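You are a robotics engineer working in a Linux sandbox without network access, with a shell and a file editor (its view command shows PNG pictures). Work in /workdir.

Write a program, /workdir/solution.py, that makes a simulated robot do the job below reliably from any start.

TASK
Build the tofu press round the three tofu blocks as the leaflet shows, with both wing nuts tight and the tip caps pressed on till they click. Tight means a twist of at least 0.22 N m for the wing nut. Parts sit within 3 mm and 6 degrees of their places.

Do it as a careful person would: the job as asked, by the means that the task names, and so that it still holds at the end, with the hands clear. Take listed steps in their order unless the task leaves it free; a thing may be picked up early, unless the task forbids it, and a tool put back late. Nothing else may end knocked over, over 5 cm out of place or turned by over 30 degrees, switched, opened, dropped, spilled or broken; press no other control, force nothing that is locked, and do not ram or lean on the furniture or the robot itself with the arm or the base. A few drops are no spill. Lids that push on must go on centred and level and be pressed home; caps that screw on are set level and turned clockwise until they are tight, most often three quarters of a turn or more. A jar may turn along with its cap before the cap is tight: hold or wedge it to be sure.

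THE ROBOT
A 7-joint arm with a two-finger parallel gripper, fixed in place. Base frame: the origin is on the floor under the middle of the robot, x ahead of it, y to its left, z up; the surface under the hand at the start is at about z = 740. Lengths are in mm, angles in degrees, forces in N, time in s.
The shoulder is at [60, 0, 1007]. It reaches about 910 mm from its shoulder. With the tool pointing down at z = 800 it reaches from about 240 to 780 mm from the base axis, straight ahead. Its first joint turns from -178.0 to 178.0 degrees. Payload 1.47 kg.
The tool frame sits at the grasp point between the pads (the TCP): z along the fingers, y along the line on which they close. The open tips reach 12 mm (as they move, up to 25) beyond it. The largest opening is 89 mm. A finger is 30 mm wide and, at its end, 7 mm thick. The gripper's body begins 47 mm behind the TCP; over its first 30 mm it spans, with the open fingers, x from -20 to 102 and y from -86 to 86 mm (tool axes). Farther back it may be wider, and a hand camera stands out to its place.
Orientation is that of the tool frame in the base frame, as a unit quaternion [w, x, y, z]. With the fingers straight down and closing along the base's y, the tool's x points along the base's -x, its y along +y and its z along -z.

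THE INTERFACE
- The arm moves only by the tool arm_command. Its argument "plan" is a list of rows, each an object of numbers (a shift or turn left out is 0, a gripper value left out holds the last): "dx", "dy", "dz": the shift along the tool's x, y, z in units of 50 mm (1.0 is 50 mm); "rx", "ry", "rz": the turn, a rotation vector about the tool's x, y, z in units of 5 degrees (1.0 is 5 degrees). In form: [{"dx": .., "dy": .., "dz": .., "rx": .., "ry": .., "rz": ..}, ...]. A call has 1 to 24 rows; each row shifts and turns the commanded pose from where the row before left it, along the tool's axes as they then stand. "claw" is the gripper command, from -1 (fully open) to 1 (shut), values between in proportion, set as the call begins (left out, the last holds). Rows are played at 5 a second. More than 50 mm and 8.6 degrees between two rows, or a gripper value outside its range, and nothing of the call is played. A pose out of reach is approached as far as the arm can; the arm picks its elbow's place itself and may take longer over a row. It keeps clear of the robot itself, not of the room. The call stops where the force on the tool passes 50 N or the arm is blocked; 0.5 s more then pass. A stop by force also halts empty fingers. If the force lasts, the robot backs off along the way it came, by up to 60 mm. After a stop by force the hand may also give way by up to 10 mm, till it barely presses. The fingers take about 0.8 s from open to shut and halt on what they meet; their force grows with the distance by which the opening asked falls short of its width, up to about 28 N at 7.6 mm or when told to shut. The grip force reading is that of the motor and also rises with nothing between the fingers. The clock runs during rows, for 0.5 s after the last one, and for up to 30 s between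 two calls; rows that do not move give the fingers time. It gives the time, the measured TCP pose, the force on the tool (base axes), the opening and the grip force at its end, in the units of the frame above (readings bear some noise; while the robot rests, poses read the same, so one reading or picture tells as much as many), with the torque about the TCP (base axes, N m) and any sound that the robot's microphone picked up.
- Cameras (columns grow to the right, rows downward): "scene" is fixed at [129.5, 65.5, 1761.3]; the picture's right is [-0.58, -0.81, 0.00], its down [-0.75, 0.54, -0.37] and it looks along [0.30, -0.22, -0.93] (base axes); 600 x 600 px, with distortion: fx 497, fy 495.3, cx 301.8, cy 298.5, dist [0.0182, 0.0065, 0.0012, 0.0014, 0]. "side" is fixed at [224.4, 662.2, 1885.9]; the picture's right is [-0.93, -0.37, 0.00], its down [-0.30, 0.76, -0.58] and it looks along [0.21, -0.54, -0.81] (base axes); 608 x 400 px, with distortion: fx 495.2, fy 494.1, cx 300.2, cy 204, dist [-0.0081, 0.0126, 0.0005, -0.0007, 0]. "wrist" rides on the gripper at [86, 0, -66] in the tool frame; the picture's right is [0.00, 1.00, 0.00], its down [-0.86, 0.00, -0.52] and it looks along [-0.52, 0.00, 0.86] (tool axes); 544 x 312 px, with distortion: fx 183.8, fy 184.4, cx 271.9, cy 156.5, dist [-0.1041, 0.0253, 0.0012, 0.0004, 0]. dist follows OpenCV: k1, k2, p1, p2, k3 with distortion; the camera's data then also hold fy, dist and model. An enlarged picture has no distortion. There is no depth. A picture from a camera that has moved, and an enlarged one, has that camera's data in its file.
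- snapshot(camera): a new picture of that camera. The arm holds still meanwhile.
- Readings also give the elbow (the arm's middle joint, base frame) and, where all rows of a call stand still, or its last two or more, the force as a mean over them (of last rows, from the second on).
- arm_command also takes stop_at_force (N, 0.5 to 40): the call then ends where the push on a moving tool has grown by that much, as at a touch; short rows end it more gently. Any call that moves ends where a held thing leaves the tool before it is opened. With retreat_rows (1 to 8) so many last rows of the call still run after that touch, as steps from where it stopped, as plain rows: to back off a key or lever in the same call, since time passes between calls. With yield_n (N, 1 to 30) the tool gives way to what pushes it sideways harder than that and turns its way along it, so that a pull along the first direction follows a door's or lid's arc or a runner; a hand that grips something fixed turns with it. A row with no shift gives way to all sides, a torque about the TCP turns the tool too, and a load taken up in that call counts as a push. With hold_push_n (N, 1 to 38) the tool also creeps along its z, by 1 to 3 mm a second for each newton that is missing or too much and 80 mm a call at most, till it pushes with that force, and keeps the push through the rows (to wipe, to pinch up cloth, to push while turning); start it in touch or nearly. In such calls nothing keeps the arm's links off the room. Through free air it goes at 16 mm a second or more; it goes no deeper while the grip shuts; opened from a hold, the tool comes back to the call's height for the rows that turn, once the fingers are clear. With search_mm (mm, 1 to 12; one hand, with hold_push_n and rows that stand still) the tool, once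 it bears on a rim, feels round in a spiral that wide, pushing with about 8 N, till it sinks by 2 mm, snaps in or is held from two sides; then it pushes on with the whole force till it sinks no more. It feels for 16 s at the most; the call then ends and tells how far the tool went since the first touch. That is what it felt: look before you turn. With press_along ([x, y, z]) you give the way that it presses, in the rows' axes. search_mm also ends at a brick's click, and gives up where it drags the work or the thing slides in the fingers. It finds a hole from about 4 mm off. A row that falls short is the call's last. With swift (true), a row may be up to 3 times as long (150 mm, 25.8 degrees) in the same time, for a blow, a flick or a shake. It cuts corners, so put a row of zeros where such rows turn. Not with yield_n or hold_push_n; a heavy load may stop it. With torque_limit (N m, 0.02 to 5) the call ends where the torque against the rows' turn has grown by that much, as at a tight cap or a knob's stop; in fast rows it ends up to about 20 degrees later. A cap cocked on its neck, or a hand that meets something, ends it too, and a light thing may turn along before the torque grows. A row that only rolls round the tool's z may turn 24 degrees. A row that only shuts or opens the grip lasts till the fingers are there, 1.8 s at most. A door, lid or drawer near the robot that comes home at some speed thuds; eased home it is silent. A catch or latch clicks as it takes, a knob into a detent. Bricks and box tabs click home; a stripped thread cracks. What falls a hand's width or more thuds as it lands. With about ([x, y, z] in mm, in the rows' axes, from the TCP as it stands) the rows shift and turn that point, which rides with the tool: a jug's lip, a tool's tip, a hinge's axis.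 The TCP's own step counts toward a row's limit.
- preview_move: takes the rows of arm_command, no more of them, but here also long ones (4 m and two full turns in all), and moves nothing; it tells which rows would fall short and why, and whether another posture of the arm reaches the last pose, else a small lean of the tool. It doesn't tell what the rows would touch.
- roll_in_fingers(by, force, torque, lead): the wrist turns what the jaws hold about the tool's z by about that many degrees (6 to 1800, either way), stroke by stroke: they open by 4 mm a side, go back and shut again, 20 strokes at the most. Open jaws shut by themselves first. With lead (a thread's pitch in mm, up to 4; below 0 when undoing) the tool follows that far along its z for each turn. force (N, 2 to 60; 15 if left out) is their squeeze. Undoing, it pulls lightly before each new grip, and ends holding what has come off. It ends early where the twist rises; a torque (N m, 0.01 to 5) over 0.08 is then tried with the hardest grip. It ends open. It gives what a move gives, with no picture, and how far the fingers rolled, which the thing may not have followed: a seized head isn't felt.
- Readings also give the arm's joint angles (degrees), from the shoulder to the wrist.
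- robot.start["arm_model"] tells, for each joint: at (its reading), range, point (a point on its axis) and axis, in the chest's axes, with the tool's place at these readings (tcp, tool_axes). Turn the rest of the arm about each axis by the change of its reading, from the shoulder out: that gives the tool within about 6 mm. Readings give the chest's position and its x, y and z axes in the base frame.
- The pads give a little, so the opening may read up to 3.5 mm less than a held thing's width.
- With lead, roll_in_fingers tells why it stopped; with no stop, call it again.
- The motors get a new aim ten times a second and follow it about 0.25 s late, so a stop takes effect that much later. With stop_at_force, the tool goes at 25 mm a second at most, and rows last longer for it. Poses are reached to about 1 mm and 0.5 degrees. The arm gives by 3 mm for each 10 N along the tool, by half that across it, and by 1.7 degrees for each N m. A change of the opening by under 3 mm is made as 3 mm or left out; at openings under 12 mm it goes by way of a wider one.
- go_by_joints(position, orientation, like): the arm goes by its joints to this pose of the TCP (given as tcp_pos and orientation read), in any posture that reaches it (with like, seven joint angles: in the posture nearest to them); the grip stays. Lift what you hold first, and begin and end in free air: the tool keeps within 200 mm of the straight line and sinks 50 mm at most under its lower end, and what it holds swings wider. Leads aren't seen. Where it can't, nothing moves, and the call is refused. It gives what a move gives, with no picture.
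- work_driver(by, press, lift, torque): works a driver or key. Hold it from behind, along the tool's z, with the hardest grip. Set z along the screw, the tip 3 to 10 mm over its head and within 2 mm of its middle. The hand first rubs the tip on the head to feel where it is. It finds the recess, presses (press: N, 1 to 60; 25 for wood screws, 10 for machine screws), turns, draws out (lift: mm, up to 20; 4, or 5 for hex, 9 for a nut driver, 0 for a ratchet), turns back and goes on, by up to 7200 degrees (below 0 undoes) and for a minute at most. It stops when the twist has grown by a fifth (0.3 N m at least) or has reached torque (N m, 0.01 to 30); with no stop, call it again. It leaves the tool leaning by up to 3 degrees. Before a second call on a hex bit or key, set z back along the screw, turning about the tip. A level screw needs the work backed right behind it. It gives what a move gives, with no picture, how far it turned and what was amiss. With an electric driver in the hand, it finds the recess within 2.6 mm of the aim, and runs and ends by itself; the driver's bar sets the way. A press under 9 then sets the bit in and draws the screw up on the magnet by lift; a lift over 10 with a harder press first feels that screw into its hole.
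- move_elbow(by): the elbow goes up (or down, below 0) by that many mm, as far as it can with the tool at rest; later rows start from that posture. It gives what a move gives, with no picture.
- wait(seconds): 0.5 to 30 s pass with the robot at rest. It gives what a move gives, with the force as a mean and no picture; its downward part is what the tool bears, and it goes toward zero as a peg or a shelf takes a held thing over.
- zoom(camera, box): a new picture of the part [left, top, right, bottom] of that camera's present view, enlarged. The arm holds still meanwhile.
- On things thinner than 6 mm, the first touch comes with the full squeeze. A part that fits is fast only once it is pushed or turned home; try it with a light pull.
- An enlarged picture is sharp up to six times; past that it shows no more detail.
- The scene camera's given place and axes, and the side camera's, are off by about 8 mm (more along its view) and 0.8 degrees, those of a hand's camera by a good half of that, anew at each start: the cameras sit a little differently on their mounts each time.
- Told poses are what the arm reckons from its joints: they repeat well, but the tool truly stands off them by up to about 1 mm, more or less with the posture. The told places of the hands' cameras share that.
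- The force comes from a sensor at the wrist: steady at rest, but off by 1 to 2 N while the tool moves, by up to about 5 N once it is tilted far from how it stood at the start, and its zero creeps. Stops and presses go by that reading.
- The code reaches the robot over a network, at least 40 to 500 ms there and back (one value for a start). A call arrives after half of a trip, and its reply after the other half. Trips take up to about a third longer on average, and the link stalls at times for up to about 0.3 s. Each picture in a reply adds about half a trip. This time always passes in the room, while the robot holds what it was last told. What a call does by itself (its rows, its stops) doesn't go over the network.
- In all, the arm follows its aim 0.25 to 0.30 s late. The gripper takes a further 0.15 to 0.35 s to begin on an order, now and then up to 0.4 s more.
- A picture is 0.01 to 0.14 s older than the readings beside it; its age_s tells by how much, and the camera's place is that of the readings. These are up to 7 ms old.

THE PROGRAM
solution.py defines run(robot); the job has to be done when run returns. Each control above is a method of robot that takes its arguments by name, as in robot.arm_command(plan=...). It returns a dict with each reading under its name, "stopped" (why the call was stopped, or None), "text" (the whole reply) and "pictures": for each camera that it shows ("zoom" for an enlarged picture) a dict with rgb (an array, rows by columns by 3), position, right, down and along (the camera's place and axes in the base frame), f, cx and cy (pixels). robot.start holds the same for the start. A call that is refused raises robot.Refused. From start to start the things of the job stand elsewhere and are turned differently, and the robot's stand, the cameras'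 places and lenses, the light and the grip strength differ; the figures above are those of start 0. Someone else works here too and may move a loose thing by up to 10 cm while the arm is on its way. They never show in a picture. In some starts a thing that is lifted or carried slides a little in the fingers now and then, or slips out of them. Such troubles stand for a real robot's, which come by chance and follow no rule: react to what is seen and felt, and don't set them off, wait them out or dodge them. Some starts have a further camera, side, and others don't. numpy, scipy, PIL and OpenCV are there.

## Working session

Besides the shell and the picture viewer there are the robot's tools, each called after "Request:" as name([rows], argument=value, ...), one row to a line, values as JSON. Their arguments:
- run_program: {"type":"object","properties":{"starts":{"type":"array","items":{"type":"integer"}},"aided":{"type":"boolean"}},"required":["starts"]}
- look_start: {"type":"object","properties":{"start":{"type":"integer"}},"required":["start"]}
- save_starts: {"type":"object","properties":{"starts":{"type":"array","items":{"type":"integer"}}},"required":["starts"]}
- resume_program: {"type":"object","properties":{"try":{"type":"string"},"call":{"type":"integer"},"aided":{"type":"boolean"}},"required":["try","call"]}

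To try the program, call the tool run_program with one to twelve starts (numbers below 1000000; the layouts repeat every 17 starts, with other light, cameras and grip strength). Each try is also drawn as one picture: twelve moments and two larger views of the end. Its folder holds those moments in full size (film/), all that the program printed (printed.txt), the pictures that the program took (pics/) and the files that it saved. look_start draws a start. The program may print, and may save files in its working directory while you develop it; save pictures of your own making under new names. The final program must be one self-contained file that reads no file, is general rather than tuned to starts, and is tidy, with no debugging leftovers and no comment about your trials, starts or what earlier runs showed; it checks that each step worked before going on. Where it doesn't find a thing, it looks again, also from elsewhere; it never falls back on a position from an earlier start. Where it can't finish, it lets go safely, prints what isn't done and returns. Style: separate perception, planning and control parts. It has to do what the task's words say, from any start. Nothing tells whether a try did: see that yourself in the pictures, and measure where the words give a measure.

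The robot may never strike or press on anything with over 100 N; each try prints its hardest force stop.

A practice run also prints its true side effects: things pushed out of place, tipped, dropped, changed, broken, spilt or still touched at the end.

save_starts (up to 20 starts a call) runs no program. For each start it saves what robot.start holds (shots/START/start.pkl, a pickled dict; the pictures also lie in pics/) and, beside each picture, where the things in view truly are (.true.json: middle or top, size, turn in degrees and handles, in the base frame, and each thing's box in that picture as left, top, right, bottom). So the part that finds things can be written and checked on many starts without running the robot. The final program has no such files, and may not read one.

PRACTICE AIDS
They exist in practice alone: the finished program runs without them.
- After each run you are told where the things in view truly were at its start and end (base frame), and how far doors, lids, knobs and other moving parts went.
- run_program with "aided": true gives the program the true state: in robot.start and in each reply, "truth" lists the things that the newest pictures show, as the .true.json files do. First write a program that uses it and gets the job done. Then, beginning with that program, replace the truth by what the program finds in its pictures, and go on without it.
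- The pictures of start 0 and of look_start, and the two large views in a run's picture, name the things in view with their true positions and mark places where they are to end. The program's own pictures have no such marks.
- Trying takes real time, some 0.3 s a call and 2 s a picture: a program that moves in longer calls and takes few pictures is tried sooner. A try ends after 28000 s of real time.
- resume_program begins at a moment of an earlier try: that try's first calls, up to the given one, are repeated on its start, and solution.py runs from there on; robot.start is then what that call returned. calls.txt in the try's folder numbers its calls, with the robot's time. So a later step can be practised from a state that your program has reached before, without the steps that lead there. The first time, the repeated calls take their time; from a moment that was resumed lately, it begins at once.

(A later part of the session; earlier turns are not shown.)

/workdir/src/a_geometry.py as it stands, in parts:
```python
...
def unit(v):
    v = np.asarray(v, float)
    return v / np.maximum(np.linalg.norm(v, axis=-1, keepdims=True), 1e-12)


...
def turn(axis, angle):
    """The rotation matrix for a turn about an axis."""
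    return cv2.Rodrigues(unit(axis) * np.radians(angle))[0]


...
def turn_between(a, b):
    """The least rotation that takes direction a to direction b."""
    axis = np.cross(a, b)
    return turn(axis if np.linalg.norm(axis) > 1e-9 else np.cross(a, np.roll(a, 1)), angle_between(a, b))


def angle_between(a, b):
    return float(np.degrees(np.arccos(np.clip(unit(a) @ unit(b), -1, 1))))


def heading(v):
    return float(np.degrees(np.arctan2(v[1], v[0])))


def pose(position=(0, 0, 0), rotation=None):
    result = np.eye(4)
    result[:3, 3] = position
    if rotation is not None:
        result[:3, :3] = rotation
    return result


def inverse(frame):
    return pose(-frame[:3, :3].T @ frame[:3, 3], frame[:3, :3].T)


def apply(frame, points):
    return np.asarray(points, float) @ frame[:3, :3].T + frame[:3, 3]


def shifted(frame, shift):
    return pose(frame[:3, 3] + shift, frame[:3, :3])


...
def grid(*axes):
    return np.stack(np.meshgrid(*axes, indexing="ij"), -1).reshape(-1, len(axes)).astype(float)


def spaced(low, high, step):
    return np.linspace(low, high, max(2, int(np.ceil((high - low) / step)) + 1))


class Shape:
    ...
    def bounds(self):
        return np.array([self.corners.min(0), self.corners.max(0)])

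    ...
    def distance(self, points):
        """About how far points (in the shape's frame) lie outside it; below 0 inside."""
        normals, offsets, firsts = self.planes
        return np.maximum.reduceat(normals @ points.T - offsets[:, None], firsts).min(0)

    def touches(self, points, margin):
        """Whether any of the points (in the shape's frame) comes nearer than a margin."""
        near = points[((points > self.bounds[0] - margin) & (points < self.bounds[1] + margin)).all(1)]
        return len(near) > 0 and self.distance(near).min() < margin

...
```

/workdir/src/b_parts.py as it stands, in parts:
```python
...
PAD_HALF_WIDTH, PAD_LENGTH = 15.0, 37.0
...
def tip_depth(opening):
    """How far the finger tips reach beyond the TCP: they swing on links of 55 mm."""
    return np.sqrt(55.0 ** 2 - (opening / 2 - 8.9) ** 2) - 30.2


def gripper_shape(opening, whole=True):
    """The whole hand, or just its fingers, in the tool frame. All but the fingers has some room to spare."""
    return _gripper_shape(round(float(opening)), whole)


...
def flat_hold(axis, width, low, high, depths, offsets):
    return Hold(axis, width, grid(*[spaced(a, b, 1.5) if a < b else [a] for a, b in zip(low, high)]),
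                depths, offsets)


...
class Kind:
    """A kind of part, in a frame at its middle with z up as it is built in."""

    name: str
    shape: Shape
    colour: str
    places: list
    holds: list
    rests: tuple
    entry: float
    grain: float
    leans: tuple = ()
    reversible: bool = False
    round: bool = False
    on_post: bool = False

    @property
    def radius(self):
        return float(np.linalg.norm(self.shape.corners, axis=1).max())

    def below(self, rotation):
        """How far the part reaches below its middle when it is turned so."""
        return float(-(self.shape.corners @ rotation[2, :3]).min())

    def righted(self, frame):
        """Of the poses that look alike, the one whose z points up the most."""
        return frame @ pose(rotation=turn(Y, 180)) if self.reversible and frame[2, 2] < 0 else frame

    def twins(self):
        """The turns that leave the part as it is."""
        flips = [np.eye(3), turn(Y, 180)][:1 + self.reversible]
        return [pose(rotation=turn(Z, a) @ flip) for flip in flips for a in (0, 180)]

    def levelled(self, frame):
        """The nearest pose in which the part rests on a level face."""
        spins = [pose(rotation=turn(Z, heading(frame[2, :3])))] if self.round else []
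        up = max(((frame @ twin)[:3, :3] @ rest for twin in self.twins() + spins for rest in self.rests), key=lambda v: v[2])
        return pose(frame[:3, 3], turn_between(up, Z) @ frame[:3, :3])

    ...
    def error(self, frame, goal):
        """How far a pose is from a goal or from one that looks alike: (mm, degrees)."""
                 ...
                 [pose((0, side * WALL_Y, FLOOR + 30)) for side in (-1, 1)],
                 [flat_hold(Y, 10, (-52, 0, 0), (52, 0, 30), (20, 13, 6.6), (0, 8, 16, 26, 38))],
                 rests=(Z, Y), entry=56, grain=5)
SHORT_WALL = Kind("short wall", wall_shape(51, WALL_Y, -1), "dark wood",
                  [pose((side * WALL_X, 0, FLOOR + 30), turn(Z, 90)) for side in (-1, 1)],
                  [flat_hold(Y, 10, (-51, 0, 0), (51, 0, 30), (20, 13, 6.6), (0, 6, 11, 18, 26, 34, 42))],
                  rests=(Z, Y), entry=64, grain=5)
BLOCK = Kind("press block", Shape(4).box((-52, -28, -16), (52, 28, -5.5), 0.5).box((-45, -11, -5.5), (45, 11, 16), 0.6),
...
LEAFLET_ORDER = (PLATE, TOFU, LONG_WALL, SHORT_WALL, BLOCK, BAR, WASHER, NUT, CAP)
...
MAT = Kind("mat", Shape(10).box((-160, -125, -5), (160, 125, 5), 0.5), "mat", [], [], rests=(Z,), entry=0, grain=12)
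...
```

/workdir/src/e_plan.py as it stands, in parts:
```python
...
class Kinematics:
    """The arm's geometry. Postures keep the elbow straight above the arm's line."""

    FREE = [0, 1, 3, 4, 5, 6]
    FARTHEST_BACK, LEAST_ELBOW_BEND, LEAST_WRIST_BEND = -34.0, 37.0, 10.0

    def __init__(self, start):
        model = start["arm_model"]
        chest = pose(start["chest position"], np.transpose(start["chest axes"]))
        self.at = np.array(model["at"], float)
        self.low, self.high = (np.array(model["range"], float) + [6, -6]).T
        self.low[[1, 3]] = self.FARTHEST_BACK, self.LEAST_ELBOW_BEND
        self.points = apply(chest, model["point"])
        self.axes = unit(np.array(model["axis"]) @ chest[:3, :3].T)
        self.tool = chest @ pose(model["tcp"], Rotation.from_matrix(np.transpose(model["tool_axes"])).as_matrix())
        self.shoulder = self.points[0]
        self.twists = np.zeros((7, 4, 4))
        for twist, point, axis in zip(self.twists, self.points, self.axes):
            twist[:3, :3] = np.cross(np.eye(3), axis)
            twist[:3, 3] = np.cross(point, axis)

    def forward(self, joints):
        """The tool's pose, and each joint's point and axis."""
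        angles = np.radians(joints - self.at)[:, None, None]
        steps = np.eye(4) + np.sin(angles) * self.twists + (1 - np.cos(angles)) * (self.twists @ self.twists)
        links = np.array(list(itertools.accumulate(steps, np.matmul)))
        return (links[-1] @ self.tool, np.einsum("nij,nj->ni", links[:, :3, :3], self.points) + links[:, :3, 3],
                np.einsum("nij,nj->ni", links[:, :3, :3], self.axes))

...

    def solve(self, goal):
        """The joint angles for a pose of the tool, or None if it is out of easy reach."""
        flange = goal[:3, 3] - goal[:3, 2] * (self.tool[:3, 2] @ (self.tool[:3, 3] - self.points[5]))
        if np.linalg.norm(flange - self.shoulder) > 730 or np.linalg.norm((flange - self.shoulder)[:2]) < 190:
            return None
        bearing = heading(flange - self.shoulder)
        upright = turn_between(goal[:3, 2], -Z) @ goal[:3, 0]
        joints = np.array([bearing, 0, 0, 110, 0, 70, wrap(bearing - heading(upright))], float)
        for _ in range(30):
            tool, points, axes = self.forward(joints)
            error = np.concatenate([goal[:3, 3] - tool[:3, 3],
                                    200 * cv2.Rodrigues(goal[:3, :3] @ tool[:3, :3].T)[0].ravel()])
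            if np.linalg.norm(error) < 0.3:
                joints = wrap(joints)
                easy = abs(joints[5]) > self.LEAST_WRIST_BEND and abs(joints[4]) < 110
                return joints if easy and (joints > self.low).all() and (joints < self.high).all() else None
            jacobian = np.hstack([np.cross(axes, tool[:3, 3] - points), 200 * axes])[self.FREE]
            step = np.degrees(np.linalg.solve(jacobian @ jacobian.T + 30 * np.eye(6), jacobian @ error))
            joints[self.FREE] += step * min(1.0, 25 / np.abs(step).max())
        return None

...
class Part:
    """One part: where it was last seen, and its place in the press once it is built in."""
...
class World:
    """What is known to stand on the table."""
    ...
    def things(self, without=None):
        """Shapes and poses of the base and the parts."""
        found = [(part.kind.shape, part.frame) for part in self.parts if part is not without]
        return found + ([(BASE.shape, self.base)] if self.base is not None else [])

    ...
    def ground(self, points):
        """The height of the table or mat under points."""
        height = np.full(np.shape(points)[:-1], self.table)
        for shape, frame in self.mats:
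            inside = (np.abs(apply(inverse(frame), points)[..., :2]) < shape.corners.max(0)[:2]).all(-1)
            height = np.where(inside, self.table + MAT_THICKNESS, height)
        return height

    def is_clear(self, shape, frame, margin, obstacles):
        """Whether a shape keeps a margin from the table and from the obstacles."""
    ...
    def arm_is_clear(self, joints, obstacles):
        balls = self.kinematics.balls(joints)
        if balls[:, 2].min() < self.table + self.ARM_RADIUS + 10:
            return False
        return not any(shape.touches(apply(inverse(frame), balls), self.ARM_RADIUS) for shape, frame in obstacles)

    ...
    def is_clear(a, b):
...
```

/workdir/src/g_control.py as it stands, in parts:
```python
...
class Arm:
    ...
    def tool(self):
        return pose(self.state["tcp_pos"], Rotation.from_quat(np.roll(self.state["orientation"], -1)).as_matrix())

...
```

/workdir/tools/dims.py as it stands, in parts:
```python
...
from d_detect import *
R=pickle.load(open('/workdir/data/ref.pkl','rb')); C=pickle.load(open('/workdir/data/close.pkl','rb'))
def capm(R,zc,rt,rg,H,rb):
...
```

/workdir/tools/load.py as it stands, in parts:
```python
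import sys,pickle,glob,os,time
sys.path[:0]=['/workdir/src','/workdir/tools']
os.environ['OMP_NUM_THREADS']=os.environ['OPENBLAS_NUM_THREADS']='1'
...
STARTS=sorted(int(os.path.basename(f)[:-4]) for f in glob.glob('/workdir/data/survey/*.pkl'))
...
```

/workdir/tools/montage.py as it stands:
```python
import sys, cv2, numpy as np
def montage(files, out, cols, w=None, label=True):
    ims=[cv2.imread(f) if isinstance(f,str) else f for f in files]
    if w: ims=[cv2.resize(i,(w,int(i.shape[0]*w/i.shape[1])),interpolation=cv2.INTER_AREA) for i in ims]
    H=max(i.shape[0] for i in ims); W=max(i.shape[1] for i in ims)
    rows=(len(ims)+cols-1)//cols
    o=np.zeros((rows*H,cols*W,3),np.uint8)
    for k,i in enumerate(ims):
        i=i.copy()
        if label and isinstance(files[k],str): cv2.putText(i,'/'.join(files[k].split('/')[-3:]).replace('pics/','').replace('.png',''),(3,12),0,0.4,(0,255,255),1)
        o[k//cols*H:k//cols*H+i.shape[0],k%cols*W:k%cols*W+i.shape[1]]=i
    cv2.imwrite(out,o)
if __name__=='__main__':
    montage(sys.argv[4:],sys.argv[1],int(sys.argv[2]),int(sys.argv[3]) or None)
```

```bash
cd /workdir && python3 - <<'E'
p='src/b_parts.py'; s=open(p).read()
s=s.replace('''                 [flat_hold(Y, 10, (-52, 0, 0), (52, 0, 30), (20, 13, 6.6), (0, 8, 16, 26, 38))],
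                 rests=(Z, Y), entry=56, grain=5)''','''                 [flat_hold(Y, 10, (-52, 0, 0), (52, 0, 30), (20, 13, 6.6), (0, 8, 16, 26, 38)),
                  flat_hold(Z, 60, (-75, -5, 0), (75, 5, 0), (45, 30, 8.3), (0, 8, 25, 45, 60))],
                 rests=(Z, X, Y), entry=56, grain=5, sways=(8, 14, 20))''')
s=s.replace('''                  [flat_hold(Y, 10, (-51, 0, 0), (51, 0, 30), (20, 13, 6.6), (0, 6, 11, 18, 26, 34, 42))],
                  rests=(Z, Y), entry=64, grain=5)''','''                  [flat_hold(Y, 10, (-51, 0, 0), (51, 0, 30), (20, 13, 6.6), (0, 6, 11, 18, 26, 34, 42)),
                   flat_hold(Z, 60, (-51, -5, 0), (51, 5, 0), (30, 20, 8.3), (0, 8, 22, 36))],
                  rests=(Z, X, Y), entry=64, grain=5, sways=(8, 14, 20))''')
s=s.replace('''    leans: tuple = ()
''','''    leans: tuple = ()
    sways: tuple = ()
''')
s=s.replace('''    """A kind of part, in a frame at its middle with z up as it is built in."""
''','''    """A kind of part, in a frame at its middle with z up as it is built in.

    rests: the directions that can point up when it lies on a level face, the handiest first
    leans: the same when it leans on a mat's edge
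    entry: from how high above its place it has to go straight down
    grain: the step in which it is searched for
    sways: the angles by which the closing fingers may tip it
    """
''')
open(p,'w').write(s)
E
cat > src/f_grasp.py <<'E'
from e_plan import *  # BUILD-DROP

# ======================================================================================
# Planning: how to take a part so that it can be built in, or at least be put down better
# ======================================================================================

SPREAD, RELEASE = 14.0, 9.0


@dataclass(eq=False)
class Grasp:
    """A part's pose in the tool frame, the width between the fingers, and how poor the hold is."""

    load: np.ndarray
    width: float
    cost: float = 0.0

    def standoff(self, kind):
        """How far the tool has to back off till the part is out from between the fingers."""
        points = apply(self.load, kind.shape.skin)
        return tip_depth(self.width) + 10 - points[np.abs(points[:, 0]) < PAD_HALF_WIDTH + 4, 2].min(initial=15)


@functools.lru_cache(maxsize=None)
def grasps_of(kind):
    """All grasps that put enough of the pads on a part."""
    found = []
    for rank, hold in enumerate(kind.holds):
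        options = []
        for pitch in {a + b for a in range(0, 360, 90) for b in (0, 5, 10, 15, 20, 30, 45, 60, 70, 75, 80, 85)}:
            approach = turn(hold.axis, pitch) @ np.roll(hold.axis, 1)
            axes = np.column_stack([np.cross(hold.axis, approach), hold.axis, approach])
            face = hold.face @ axes
            for offset, depth in itertools.product({s * o for o in hold.offsets for s in (-1, 1)}, hold.depths):
                strip = face[np.abs(face[:, 0] - offset) < PAD_HALF_WIDTH - 2]
                if len(strip):
                    tip = strip[:, 2].min() + depth
                    patch = strip[(strip[:, 2] < tip) & (strip[:, 2] > tip - PAD_LENGTH)]
                    options.append((patch, pose((-offset, 0, tip_depth(hold.width) - tip), axes.T)))
        most = max(len(patch) for patch, _ in options)
        for patch, load in options:
            if len(patch) >= min(0.45 * most, 30) and not gripper_shape(hold.width + 4).touches(apply(load, kind.shape.skin), 1):
                cost = 2 * rank + 2 * (1 - len(patch) / most) + abs(patch[:, 0].mean()) / 25
                found.append(Grasp(load, hold.width, cost + abs(patch[:, 0].mean() + load[0, 3]) / 8))
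    return found


def alike(kind, frame, spins):
    """The poses that are as good as the given one."""
    return [frame @ twin @ pose(rotation=turn(Z, a)) for twin in kind.twins() for a in range(0, 180, 15 if spins else 180)]


def awkwardness(world, tools, width):
    """A cost for each tool pose: for leaning and for a twisted wrist. It is infinite where a pose is clearly out."""
    tilt = np.degrees(np.arccos(np.clip(-tools[:, 2, 2], -1, 1)))
    reach = tools[:, :3, 3] - world.kinematics.shoulder
    twist = np.arccos(np.clip((unit(reach[:, :2]) * unit(tools[:, [1, 0], 1] * [-1, 1])).sum(1), -1, 1))
    lowest = (tools[:, 2, :3] @ gripper_shape(width).corners.T).min(1) + tools[:, 2, 3]
    possible = (tilt < 92) & (lowest > world.table + 1) & world.kinematics.may_reach(tools)
    return np.where(possible, tilt / 15 + (twist / 2.2) ** 4 / 3, np.inf)


def has_room(world, part, tool, width, opening, rise, margin=1.0):
    """Whether the hand can come to a pose along its fingers, work them there, and go straight up."""
    obstacles = world.obstacles(part)
    poses = [(tool, width), (tool, opening), (shifted(tool, rise * Z), width), (shifted(tool, -35 * tool[:3, 2]), opening)]
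    between = [(shifted(tool, rise / 2 * Z), width), (shifted(tool, -15 * tool[:3, 2]), opening)]
    if not all(world.is_clear(gripper_shape(gap_), at, margin, obstacles) for at, gap_ in poses + between):
        return False
    postures = (world.kinematics.solve(at) for at, _ in poses[1:])
    return all(joints is not None and world.arm_is_clear(joints, obstacles) for joints in postures)


def cheapest(costs, limit):
    """Indices in the order of cost: at first all, then ever fewer, so many at the most."""
    order = np.argsort(costs, kind="stable")[:np.isfinite(costs).sum()]
    steps = np.arange(min(limit, len(order)))
    return order[steps + ((len(order) - len(steps)) * (steps / limit) ** 3).astype(int)]


def plan_put(world, part, grasp, frames, rise, limit=16, margin=1.0):
    """The best of some poses at which a held part can be set down, or None."""
    tools = np.array(frames) @ inverse(grasp.load)
    for i in cheapest(awkwardness(world, tools, grasp.width), limit):
        if has_room(world, part, tools[i], grasp.width, grasp.width + RELEASE, rise, margin):
            return frames[i]
    return None


def plan_insertion(world, part, grasp, place, margin=1.0):
    """The pose at which a held part goes into its place in the press, or None."""
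    kind = part.kind
    return plan_put(world, part, grasp, alike(kind, world.base @ place, kind.on_post), kind.entry + 4, margin=margin)


def free_spots(world, part):
    """A few roomy spots on the mats, in easy reach."""
    room = MAT.shape.bounds[1] - min(part.kind.radius, 60) - 5
    spots = np.vstack([apply(frame, grid(spaced(-room[0], room[0], 20), spaced(-room[1], room[1], 20), [0]))
                       for _, frame in world.mats] + [part.frame[:3, 3]])
    spots[:, 2] = world.ground(spots)
    clearance = np.min([shape.distance(apply(inverse(frame), spots + 5 * Z))
                        for shape, frame in world.things(part) + world.fixtures], 0)
    value = np.minimum(clearance, 75) - 0.1 * np.abs(np.linalg.norm((spots - world.kinematics.shoulder)[:, :2], axis=1) - 540)
    chosen = []
    for i in np.argsort(-value):
        if clearance[i] > part.kind.radius + 5 and all(np.linalg.norm(spots[i] - other) > 70 for other in chosen):
            chosen.append(spots[i])
    return chosen[:4]


def plan_staging(world, part, grasp, rest, spots):
    """A pose on one of the spots from which a held part settles with the given direction up, or None."""
    kind, frames = part.kind, []
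    for up in np.unique([np.round(twin[:3, :3] @ rest, 3) for twin in kind.twins()], axis=0):
        level = turn_between(up, Z)
        axes = level @ grasp.load[:3, :3].T
        tipping = np.degrees(np.arctan2((kind.shape.corners @ level.T @ unit(np.cross(Z, axes[:, 1]))).max(), kind.below(level)))
        tilts = [turn(axes[:, 1], share * min(0.55 * tipping, 22)) for share in (0, 0.5, -0.5, 1, -1)]
        for tilt in tilts if abs(axes[2, 1]) < 0.3 else []:
            frame = pose((0, 0, kind.below(tilt @ level)), tilt @ level)
            lowest = apply(frame @ inverse(grasp.load), gripper_shape(grasp.width).corners)[:, 2].min()
            if lowest > 1.2 and apply(frame @ inverse(grasp.load), -185 * Z)[2] > world.ARM_RADIUS + 3:
                frames += [pose(spot, turn(Z, yaw)) @ frame for spot in spots for yaw in range(0, 360, 30)]
                break
    return plan_put(world, part, grasp, frames, 25) if frames else None


def plan_pick(world, part, place):
    """A tool pose and a grasp with which a part can be built in, or else be set down more handily."""
    kind = part.kind
    sways = [0] + [side * angle for angle in kind.sways for side in (-1, 1) if part.frame[2, 2] > 0.9]
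    pivot = pose((0, 0, kind.shape.bounds[1, 2] - 6))
    starts = [(frame, abs(angle) / 2) for angle in sways
              for frame in alike(kind, part.frame @ pivot @ pose(rotation=turn(X, angle)) @ inverse(pivot), kind.round)]
    grasps = grasps_of(kind)
    holds = np.array([inverse(grasp.load) for grasp in grasps])
    tools = np.concatenate([frame @ holds for frame, _ in starts])
    costs = awkwardness(world, tools, max(hold.width for hold in kind.holds)).reshape(len(starts), -1)
    costs += np.add.outer([cost for _, cost in starts], [grasp.cost for grasp in grasps])

    def search(up, put):
        ups = np.array([twin[:3, :3] @ up for twin in kind.twins()])
        tilt = np.degrees(np.arccos(np.clip(-holds[:, :3, 2] @ ups.T, -1, 1))).min(1)
        usable = (tilt < 112) & (np.abs(holds[:, :3, 1] @ up) < 0.3)
        put = functools.lru_cache(maxsize=None)(put)
        for i in cheapest((costs + np.where(usable, tilt / 12, np.inf)).ravel(), 700):
            grasp = grasps[i % len(grasps)]
            if has_room(world, part, tools[i], grasp.width, grasp.width + SPREAD + 2, 25) and put(grasp) is not None:
                return tools[i], grasp
        return None

    plan = search(Z, lambda grasp: plan_insertion(world, part, grasp, place))
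    lying = int(np.argmax([max((frame[:3, :3] @ rest)[2] for frame, _ in starts) for rest in kind.rests]))
    for rest in kind.rests[:lying + 1]:
        spots = [] if plan else free_spots(world, part)
        plan = plan or search(rest, lambda grasp: plan_staging(world, part, grasp, rest, spots))
    return plan
E
python3 - <<'E'
p='/workdir/src/e_plan.py'; s=open(p).read()
s=s.replace('''    def solve(self, goal):
        """The joint angles for a pose of the tool, or None if it is out of easy reach."""
        flange = goal[:3, 3] - goal[:3, 2] * (self.tool[:3, 2] @ (self.tool[:3, 3] - self.points[5]))
        if np.linalg.norm(flange - self.shoulder) > 730 or np.linalg.norm((flange - self.shoulder)[:2]) < 190:
            return None
        bearing = heading(flange - self.shoulder)
''','''    def to_wrist(self, tools):
        """The way from the shoulder to the wrist's bending joint."""
        return tools[..., :3, 3] - tools[..., :3, 2] * (self.tool[:3, 2] @ (self.tool[:3, 3] - self.points[5])) - self.shoulder

    def may_reach(self, tools):
        wrist = self.to_wrist(tools)
        return (np.linalg.norm(wrist, axis=-1) < 700) & (np.linalg.norm(wrist[..., :2], axis=-1) > 190)

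    def solve(self, goal):
        """The joint angles for a pose of the tool, or None if it is out of easy reach."""
        if not self.may_reach(goal):
            return None
        bearing = heading(self.to_wrist(goal))
''')
s=s.replace("FARTHEST_BACK, LEAST_ELBOW_BEND, LEAST_WRIST_BEND = -34.0, 37.0, 10.0","FARTHEST_BACK, ELBOW_BEND, LEAST_WRIST_BEND = -34.0, (37.0, 147.0), 10.0")
s=s.replace("self.low[[1, 3]] = self.FARTHEST_BACK, self.LEAST_ELBOW_BEND","self.low[1], (self.low[3], self.high[3]) = self.FARTHEST_BACK, self.ELBOW_BEND")
open(p,'w').write(s)
import pickle,sys,numpy as np
sys.path.insert(0,'/workdir/src')
from f_grasp import *
st=pickle.load(open('/workdir/shots/0/start.pkl','rb')); k=Kinematics(st)
print(st['arm_model']['range']); 
for j4 in (30,37,147):
    T=k.forward(np.array([0,30,0,j4,0,60,0.]))[0]; print(j4,np.linalg.norm(k.to_wrist(T)))
print(k.tool[:3,2]@(k.tool[:3,3]-k.points[5]),k.shoulder,k.points[1])
import time
for kind in LEAFLET_ORDER:
    t=time.time(); print(kind.name,len(grasps_of(kind)),round(time.time()-t,2))
R=pickle.load(open('/workdir/data/ref.pkl','rb')); print(R[17].keys())
E
```

```text
[[-175.0, 175.0], [-116.0, 118.0], [-175.0, 175.0], [-3.0, 181.0], [-175.0, 175.0], [-95.0, 178.0], [-175.0, 175.0]]
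30 721.6546248455844
37 718.8384078154097
147 371.9954156450946
246.80082659136826 [ 6.0000e+01 -7.6000e-02  1.0071e+03] [ 6.0000e+01 -7.6000e-02  1.0071e+03]
drain plate 742 0.09
tofu block 1440 0.12
long wall 1449 0.2
short wall 2056 0.21
press block 443 0.09
cross bar 626 0.06
nylon washer 672 0.05
wing nut 1488 0.16
tip cap 1008 0.08
dict_keys(['base', 'mount', 'parts', 'mats', 'leaflet', 'tint'])
```

```bash
cd /workdir && python3 - <<'E'
p='/workdir/src/e_plan.py'; s=open(p).read()
s=s.replace("(np.linalg.norm(wrist, axis=-1) < 700)","(np.linalg.norm(wrist, axis=-1) < self.span)")
s=s.replace('''            twist[:3, 3] = np.cross(point, axis)
''','''            twist[:3, 3] = np.cross(point, axis)
        self.span = np.linalg.norm(self.to_wrist(self.forward(np.array([0, 0, 0, self.low[3], 0, 0, 0]))[0]))
''')
open(p,'w').write(s)
E
cat > tools/grasp.py <<'E'
from load import *
from f_grasp import *
import json
K={k.name:k for k in LEAFLET_ORDER}
R=pickle.load(open('../data/ref.pkl','rb')); C=pickle.load(open('../data/close.pkl','rb'))
def one(s):
    kin=Kinematics(pickle.load(open(f'../shots/{s%17}/start.pkl','rb'))); 
    if s==33:
        th={(t['name'],tuple(t['centre'])):t for f in glob.glob('../shots/16/pics/*.true.json') for t in json.load(open(f))['things']}
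        P=[(t['name'],pose(t['centre'],turn(Z,t['yaw']))) for t in th.values()]
        r=dict(base=pose((381,430,740),turn(Z,-170)),parts=[(n,f,0,0) for n,f in P if n in K],mats=[pose((206,701,745),turn(Z,54)),pose((600,230,745),turn(Z,45))],leaflet=pose((3000,0,0)))
    else: r=R[s]
    w=World(kin,740.); w.base=r['base']; w.mats=[(MAT.shape,pose((*f[:2,3],745),turn(Z,heading(f[:3,0])))) for f in r['mats']]; w.fixtures=[(LEAFLET.shape,r['leaflet'])]
    w.parts=[Part(K[n],next((g for m,g,_,_ in C.get(s,[]) if m==n and gap(f,g)[0]<8),f)) for n,f,e,c in r['parts']]; txt=f'{s%17}:'
    for kind in LEAFLET_ORDER:
        for place,part in zip(kind.places,sorted((p for p in w.parts if p.kind is kind),key=lambda p:np.linalg.norm(p.frame[:2,3]))):
            t0=time.process_time(); txt+=' '+kind.name[:2]
            for hop in range(4):
                plan=plan_pick(w,part,place)
                if plan is None: txt+=' NONE!!'; break
                T,g=plan; F=plan_insertion(w,part,g,place); direct=F is not None
                if not direct:
                    sp=free_spots(w,part); F=next(f for f in (plan_staging(w,part,g,rest,sp) for rest in kind.rests) if f is not None)
                sway=kind.error(T@g.load,part.frame)[1]
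                a,b=angle_between(T[:3,2],-Z),angle_between((F@inverse(g.load))[:3,2],-Z)
                if a>3 or b>3 or abs(g.load[0,3])>3 or not direct: txt+=f"({a:.0f}>{b:.0f} x{-g.load[0,3]:.0f}"+(f' sway{sway:.0f}' if sway>2 else '')+(f' w{g.width}' if g.width!=kind.holds[0].width else '')+')'
                if direct: break
                txt+='STAGE'; F=kind.levelled(F); F[2,3]=w.ground(F[:3,3])+kind.below(F); part.frame=kind.righted(F)
            part.frame,part.place=w.base@place,place; t=time.process_time()-t0
            if t>1: txt+=f'[{t:.0f}s]'
    return txt
if __name__=='__main__':
    import multiprocessing as mp
    for t in mp.Pool(2).imap(one,[int(a) for a in sys.argv[1:]] or STARTS+[33]): print(t)
E
cd tools && time python3 grasp.py
```

```text
0: dr(0>0 x-28) to(10>10 x-0) to(10>10 x-0 w31)STAGE[2s] to(30>30 x-0)STAGE[1s] lo lo sh(80>80 x6)[3s] sh(60>60 x-6)[3s] pr(7>0 x-0) cr(54>45 x-0)STAGE[5s] ny ny wi wi(17>0 x-0) ti(5>5 x-0)
1: dr(0>0 x-28) to(10>10 x-0) to(5>5 x-8) to(20>20 x-4)STAGE[1s] lo(0>0 x-8) lo(13>10 x-38 sway8) sh(1>0 x-0)STAGE(0>0 x-0)STAGE(0>0 x-0)STAGE(0>0 x-0)STAGE[15s] sh(0>0 x-0)STAGE(0>0 x-0)STAGE(0>0 x-0)STAGE(0>0 x-0)STAGE[15s] pr(5>5 x-0) cr(9>0 x-0) ny ny wi wi ti
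2: dr(0>0 x-0)STAGE(0>0 x-0)STAGE(0>0 x-0)STAGE(0>0 x-0)STAGE[15s] to(15>15 x-0 w31)[5s] to(1>0 x-0)STAGE(0>0 x-0)STAGE(0>0 x-0)STAGE(0>0 x-0)STAGE[18s] to(5>5 x4) lo(0>0 x16) lo(0>0 x-8) sh(75>75 x18)[4s] sh(60>60 x6)[3s] pr(0>0 x8) cr(5>5 x24) ny NONE!![3s] ny wi(26>20 x7)[4s] wi(5>5 x-0) ti(15>15 x4)[5s]
3: dr(0>0 x-28) to(10>10 x-6 w31) to(11>10 x-12 w31)STAGE[2s] to(60>60 x-0 w31)STAGE lo lo(8>0 x-0 sway8) sh(0>0 x-0)STAGE(0>0 x-0)STAGE(0>0 x-0)STAGE(0>0 x-0)STAGE[16s] sh(1>0 x-0)STAGE(0>0 x-0)STAGE(0>0 x-0)STAGE(0>0 x-0)STAGE[17s] pr(15>15 x-0) cr(7>0 x-0) ny NONE!![2s] ny NONE!! wi wi ti
4: dr(0>0 x-28) to(12>20 x-6 w31) to(20>20 x-4)STAGE(20>20 x8)[1s] to NONE!! lo lo sh(0>0 x-0)STAGE(0>0 x-0)STAGE(0>0 x-0)STAGE(0>0 x-0)STAGE[15s] sh(61>60 x-0 sway14)[4s] pr(10>10 x-16) cr NONE!! ny ny wi wi ti
5: dr(0>0 x-28) to(10>10 x-0) to to(16>20 x8) lo lo sh(0>0 x-0)STAGE(0>0 x-0)STAGE(0>0 x-0)STAGE(0>0 x-0)STAGE[16s] sh(0>0 x-0)STAGE(0>0 x-0)STAGE(0>0 x-0)STAGE(0>0 x-0)STAGE[16s] pr cr ny(2>5 x-0) ny(19>8 x-0)STAGE[2s] wi(10>10 x-0 w18)[1s] wi ti
6: dr(1>0 x-28) to(10>10 x-0) to(16>20 x-0 w31)STAGE[3s] to(30>30 x-0 w31)STAGE[1s] lo lo(0>0 x-38) sh(0>0 x-0)STAGE(0>0 x-0)STAGE(0>0 x-0)STAGE(0>0 x-0)STAGE[17s] sh(0>0 x-0)STAGE(0>0 x-0)STAGE(0>0 x-0)STAGE(0>0 x-0)STAGE[16s] pr cr ny ny wi(15>15 x-0) wi ti
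7: dr(0>0 x-28) to(10>10 x-0) to(9>20 x-12 w31)STAGE[2s] to(20>20 x-6 w31)STAGE[2s] lo(0>0 x-38) lo(9>5 x-38 sway8) sh(0>0 x-0)STAGE(0>0 x-0)STAGE(0>0 x-0)STAGE(0>0 x-0)STAGE[17s] sh(0>0 x-0)STAGE(0>0 x-0)STAGE(0>0 x-0)STAGE(0>0 x-0)STAGE[17s] pr(11>0 x-0) cr(3>0 x-0) ny ny wi wi ti NONE!!
8: dr(0>0 x-28) to(10>10 x-0) to(5>5 x-4) to(30>30 x-6 w31)STAGE(15>15 x8)[4s] lo(0>0 x16) lo sh(60>60 x6 sway8)[4s] sh(75>75 x-0)[4s] pr(39>45 x16) cr NONE!![7s] ny ny(10>10 x10)[5s] wi wi(10>10 x-0)[2s] ti
9: dr(0>0 x-28) to(12>10 x-0) to(46>45 x-0)STAGE to NONE!![2s] lo lo sh(5>5 x18)STAGE(0>0 x-0)STAGE(0>0 x-0)STAGE(0>0 x-0)STAGE[16s] sh(2>0 x-0)STAGE(0>0 x-0)STAGE(0>0 x-0)STAGE(0>0 x-0)STAGE[17s] pr(0>0 x-16) cr(30>30 x12)[3s] ny(30>5 x-0) ny wi wi ti NONE!!
11: dr(0>0 x-28) to(10>10 x-0) to(15>15 x-4)STAGE[2s] to(30>30 x-0)STAGE(30>30 x-0)STAGE(30>30 x-0)STAGE(30>30 x-0)STAGE[4s] lo lo sh(61>60 x-6 sway14)[4s] sh(0>0 x-0)STAGE(0>0 x-0)STAGE(0>0 x-0)STAGE(0>0 x-0)STAGE[18s] pr(7>0 x-0) cr(26>0 x-0) ny(2>0 x4) ny(4>5 x-0)[1s] wi wi(5>5 x-0) ti
12: dr(0>0 x-28) to(0>0 x-12 w31) to(5>5 x-0)STAGE(5>5 x4)[3s] to(30>30 x-0 w31)STAGE(30>30 x-0 w31)STAGE(30>30 x-0 w31)STAGE(30>30 x-0 w31)STAGE[5s] lo lo sh(60>60 x-0)[3s] sh(70>70 x6)[4s] pr cr(5>5 x12) ny ny(2>0 x-0)STAGE(0>0 x-0)STAGE(0>0 x-0)STAGE(0>0 x-0)STAGE[24s] wi(10>10 x-0) wi NONE!! ti
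13: dr(0>0 x-28) to(15>15 x-0) to(25>45 x4)STAGE[2s] to(46>70 x-0)STAGE lo(0>0 x-16) lo(10>5 x-26 sway8) sh(0>0 x-0)STAGE(0>0 x-0)STAGE(0>0 x-0)STAGE(0>0 x-0)STAGE[17s] sh(62>60 x-6 sway20)[4s] pr(16>5 x-0) cr(27>0 x-0) ny(31>10 x-0) ny wi(6>73 x7)STAGE wi ti
14: dr(0>0 x-28) to(30>40 x4)STAGE(10>10 x-0)[3s] to(31>40 x4)STAGE[1s] to(45>35 x4)STAGE(5>5 x4)[2s] lo lo sh(60>60 x-0)[3s] sh(60>60 x-6 sway8)[4s] pr cr(9>0 x-0) ny(4>5 x-0)[1s] ny wi(5>5 x-0) wi(44>80 x8 w18) ti(5>5 x-0)
15: dr(2>5 x-16) to(10>10 x-0) to(10>5 x-0 w31)STAGE(5>5 x4)[5s] to lo lo sh NONE!![7s] sh(0>0 x-0)STAGE(0>0 x-0)STAGE(0>0 x-0)STAGE(0>0 x-0)STAGE[16s] pr cr(1>0 x12) ny(19>23 x-10)STAGE[2s] ny(11>10 x10)[4s] wi wi(5>5 x-0) ti(15>15 x-4)[2s]
16: dr(0>0 x-28) to(10>10 x-0) to(20>20 x-4)STAGE[2s] to(45>45 x-0 w31)STAGE lo(21>5 x-26 sway20) lo NONE!! sh(60>60 x-0 sway8)[4s] sh(30>30 x-0)STAGE(70>70 x-0 sway8)[8s] pr cr ny ny wi wi ti
real	4m33.490s
user	8m44.843s
sys	0m0.174s
```

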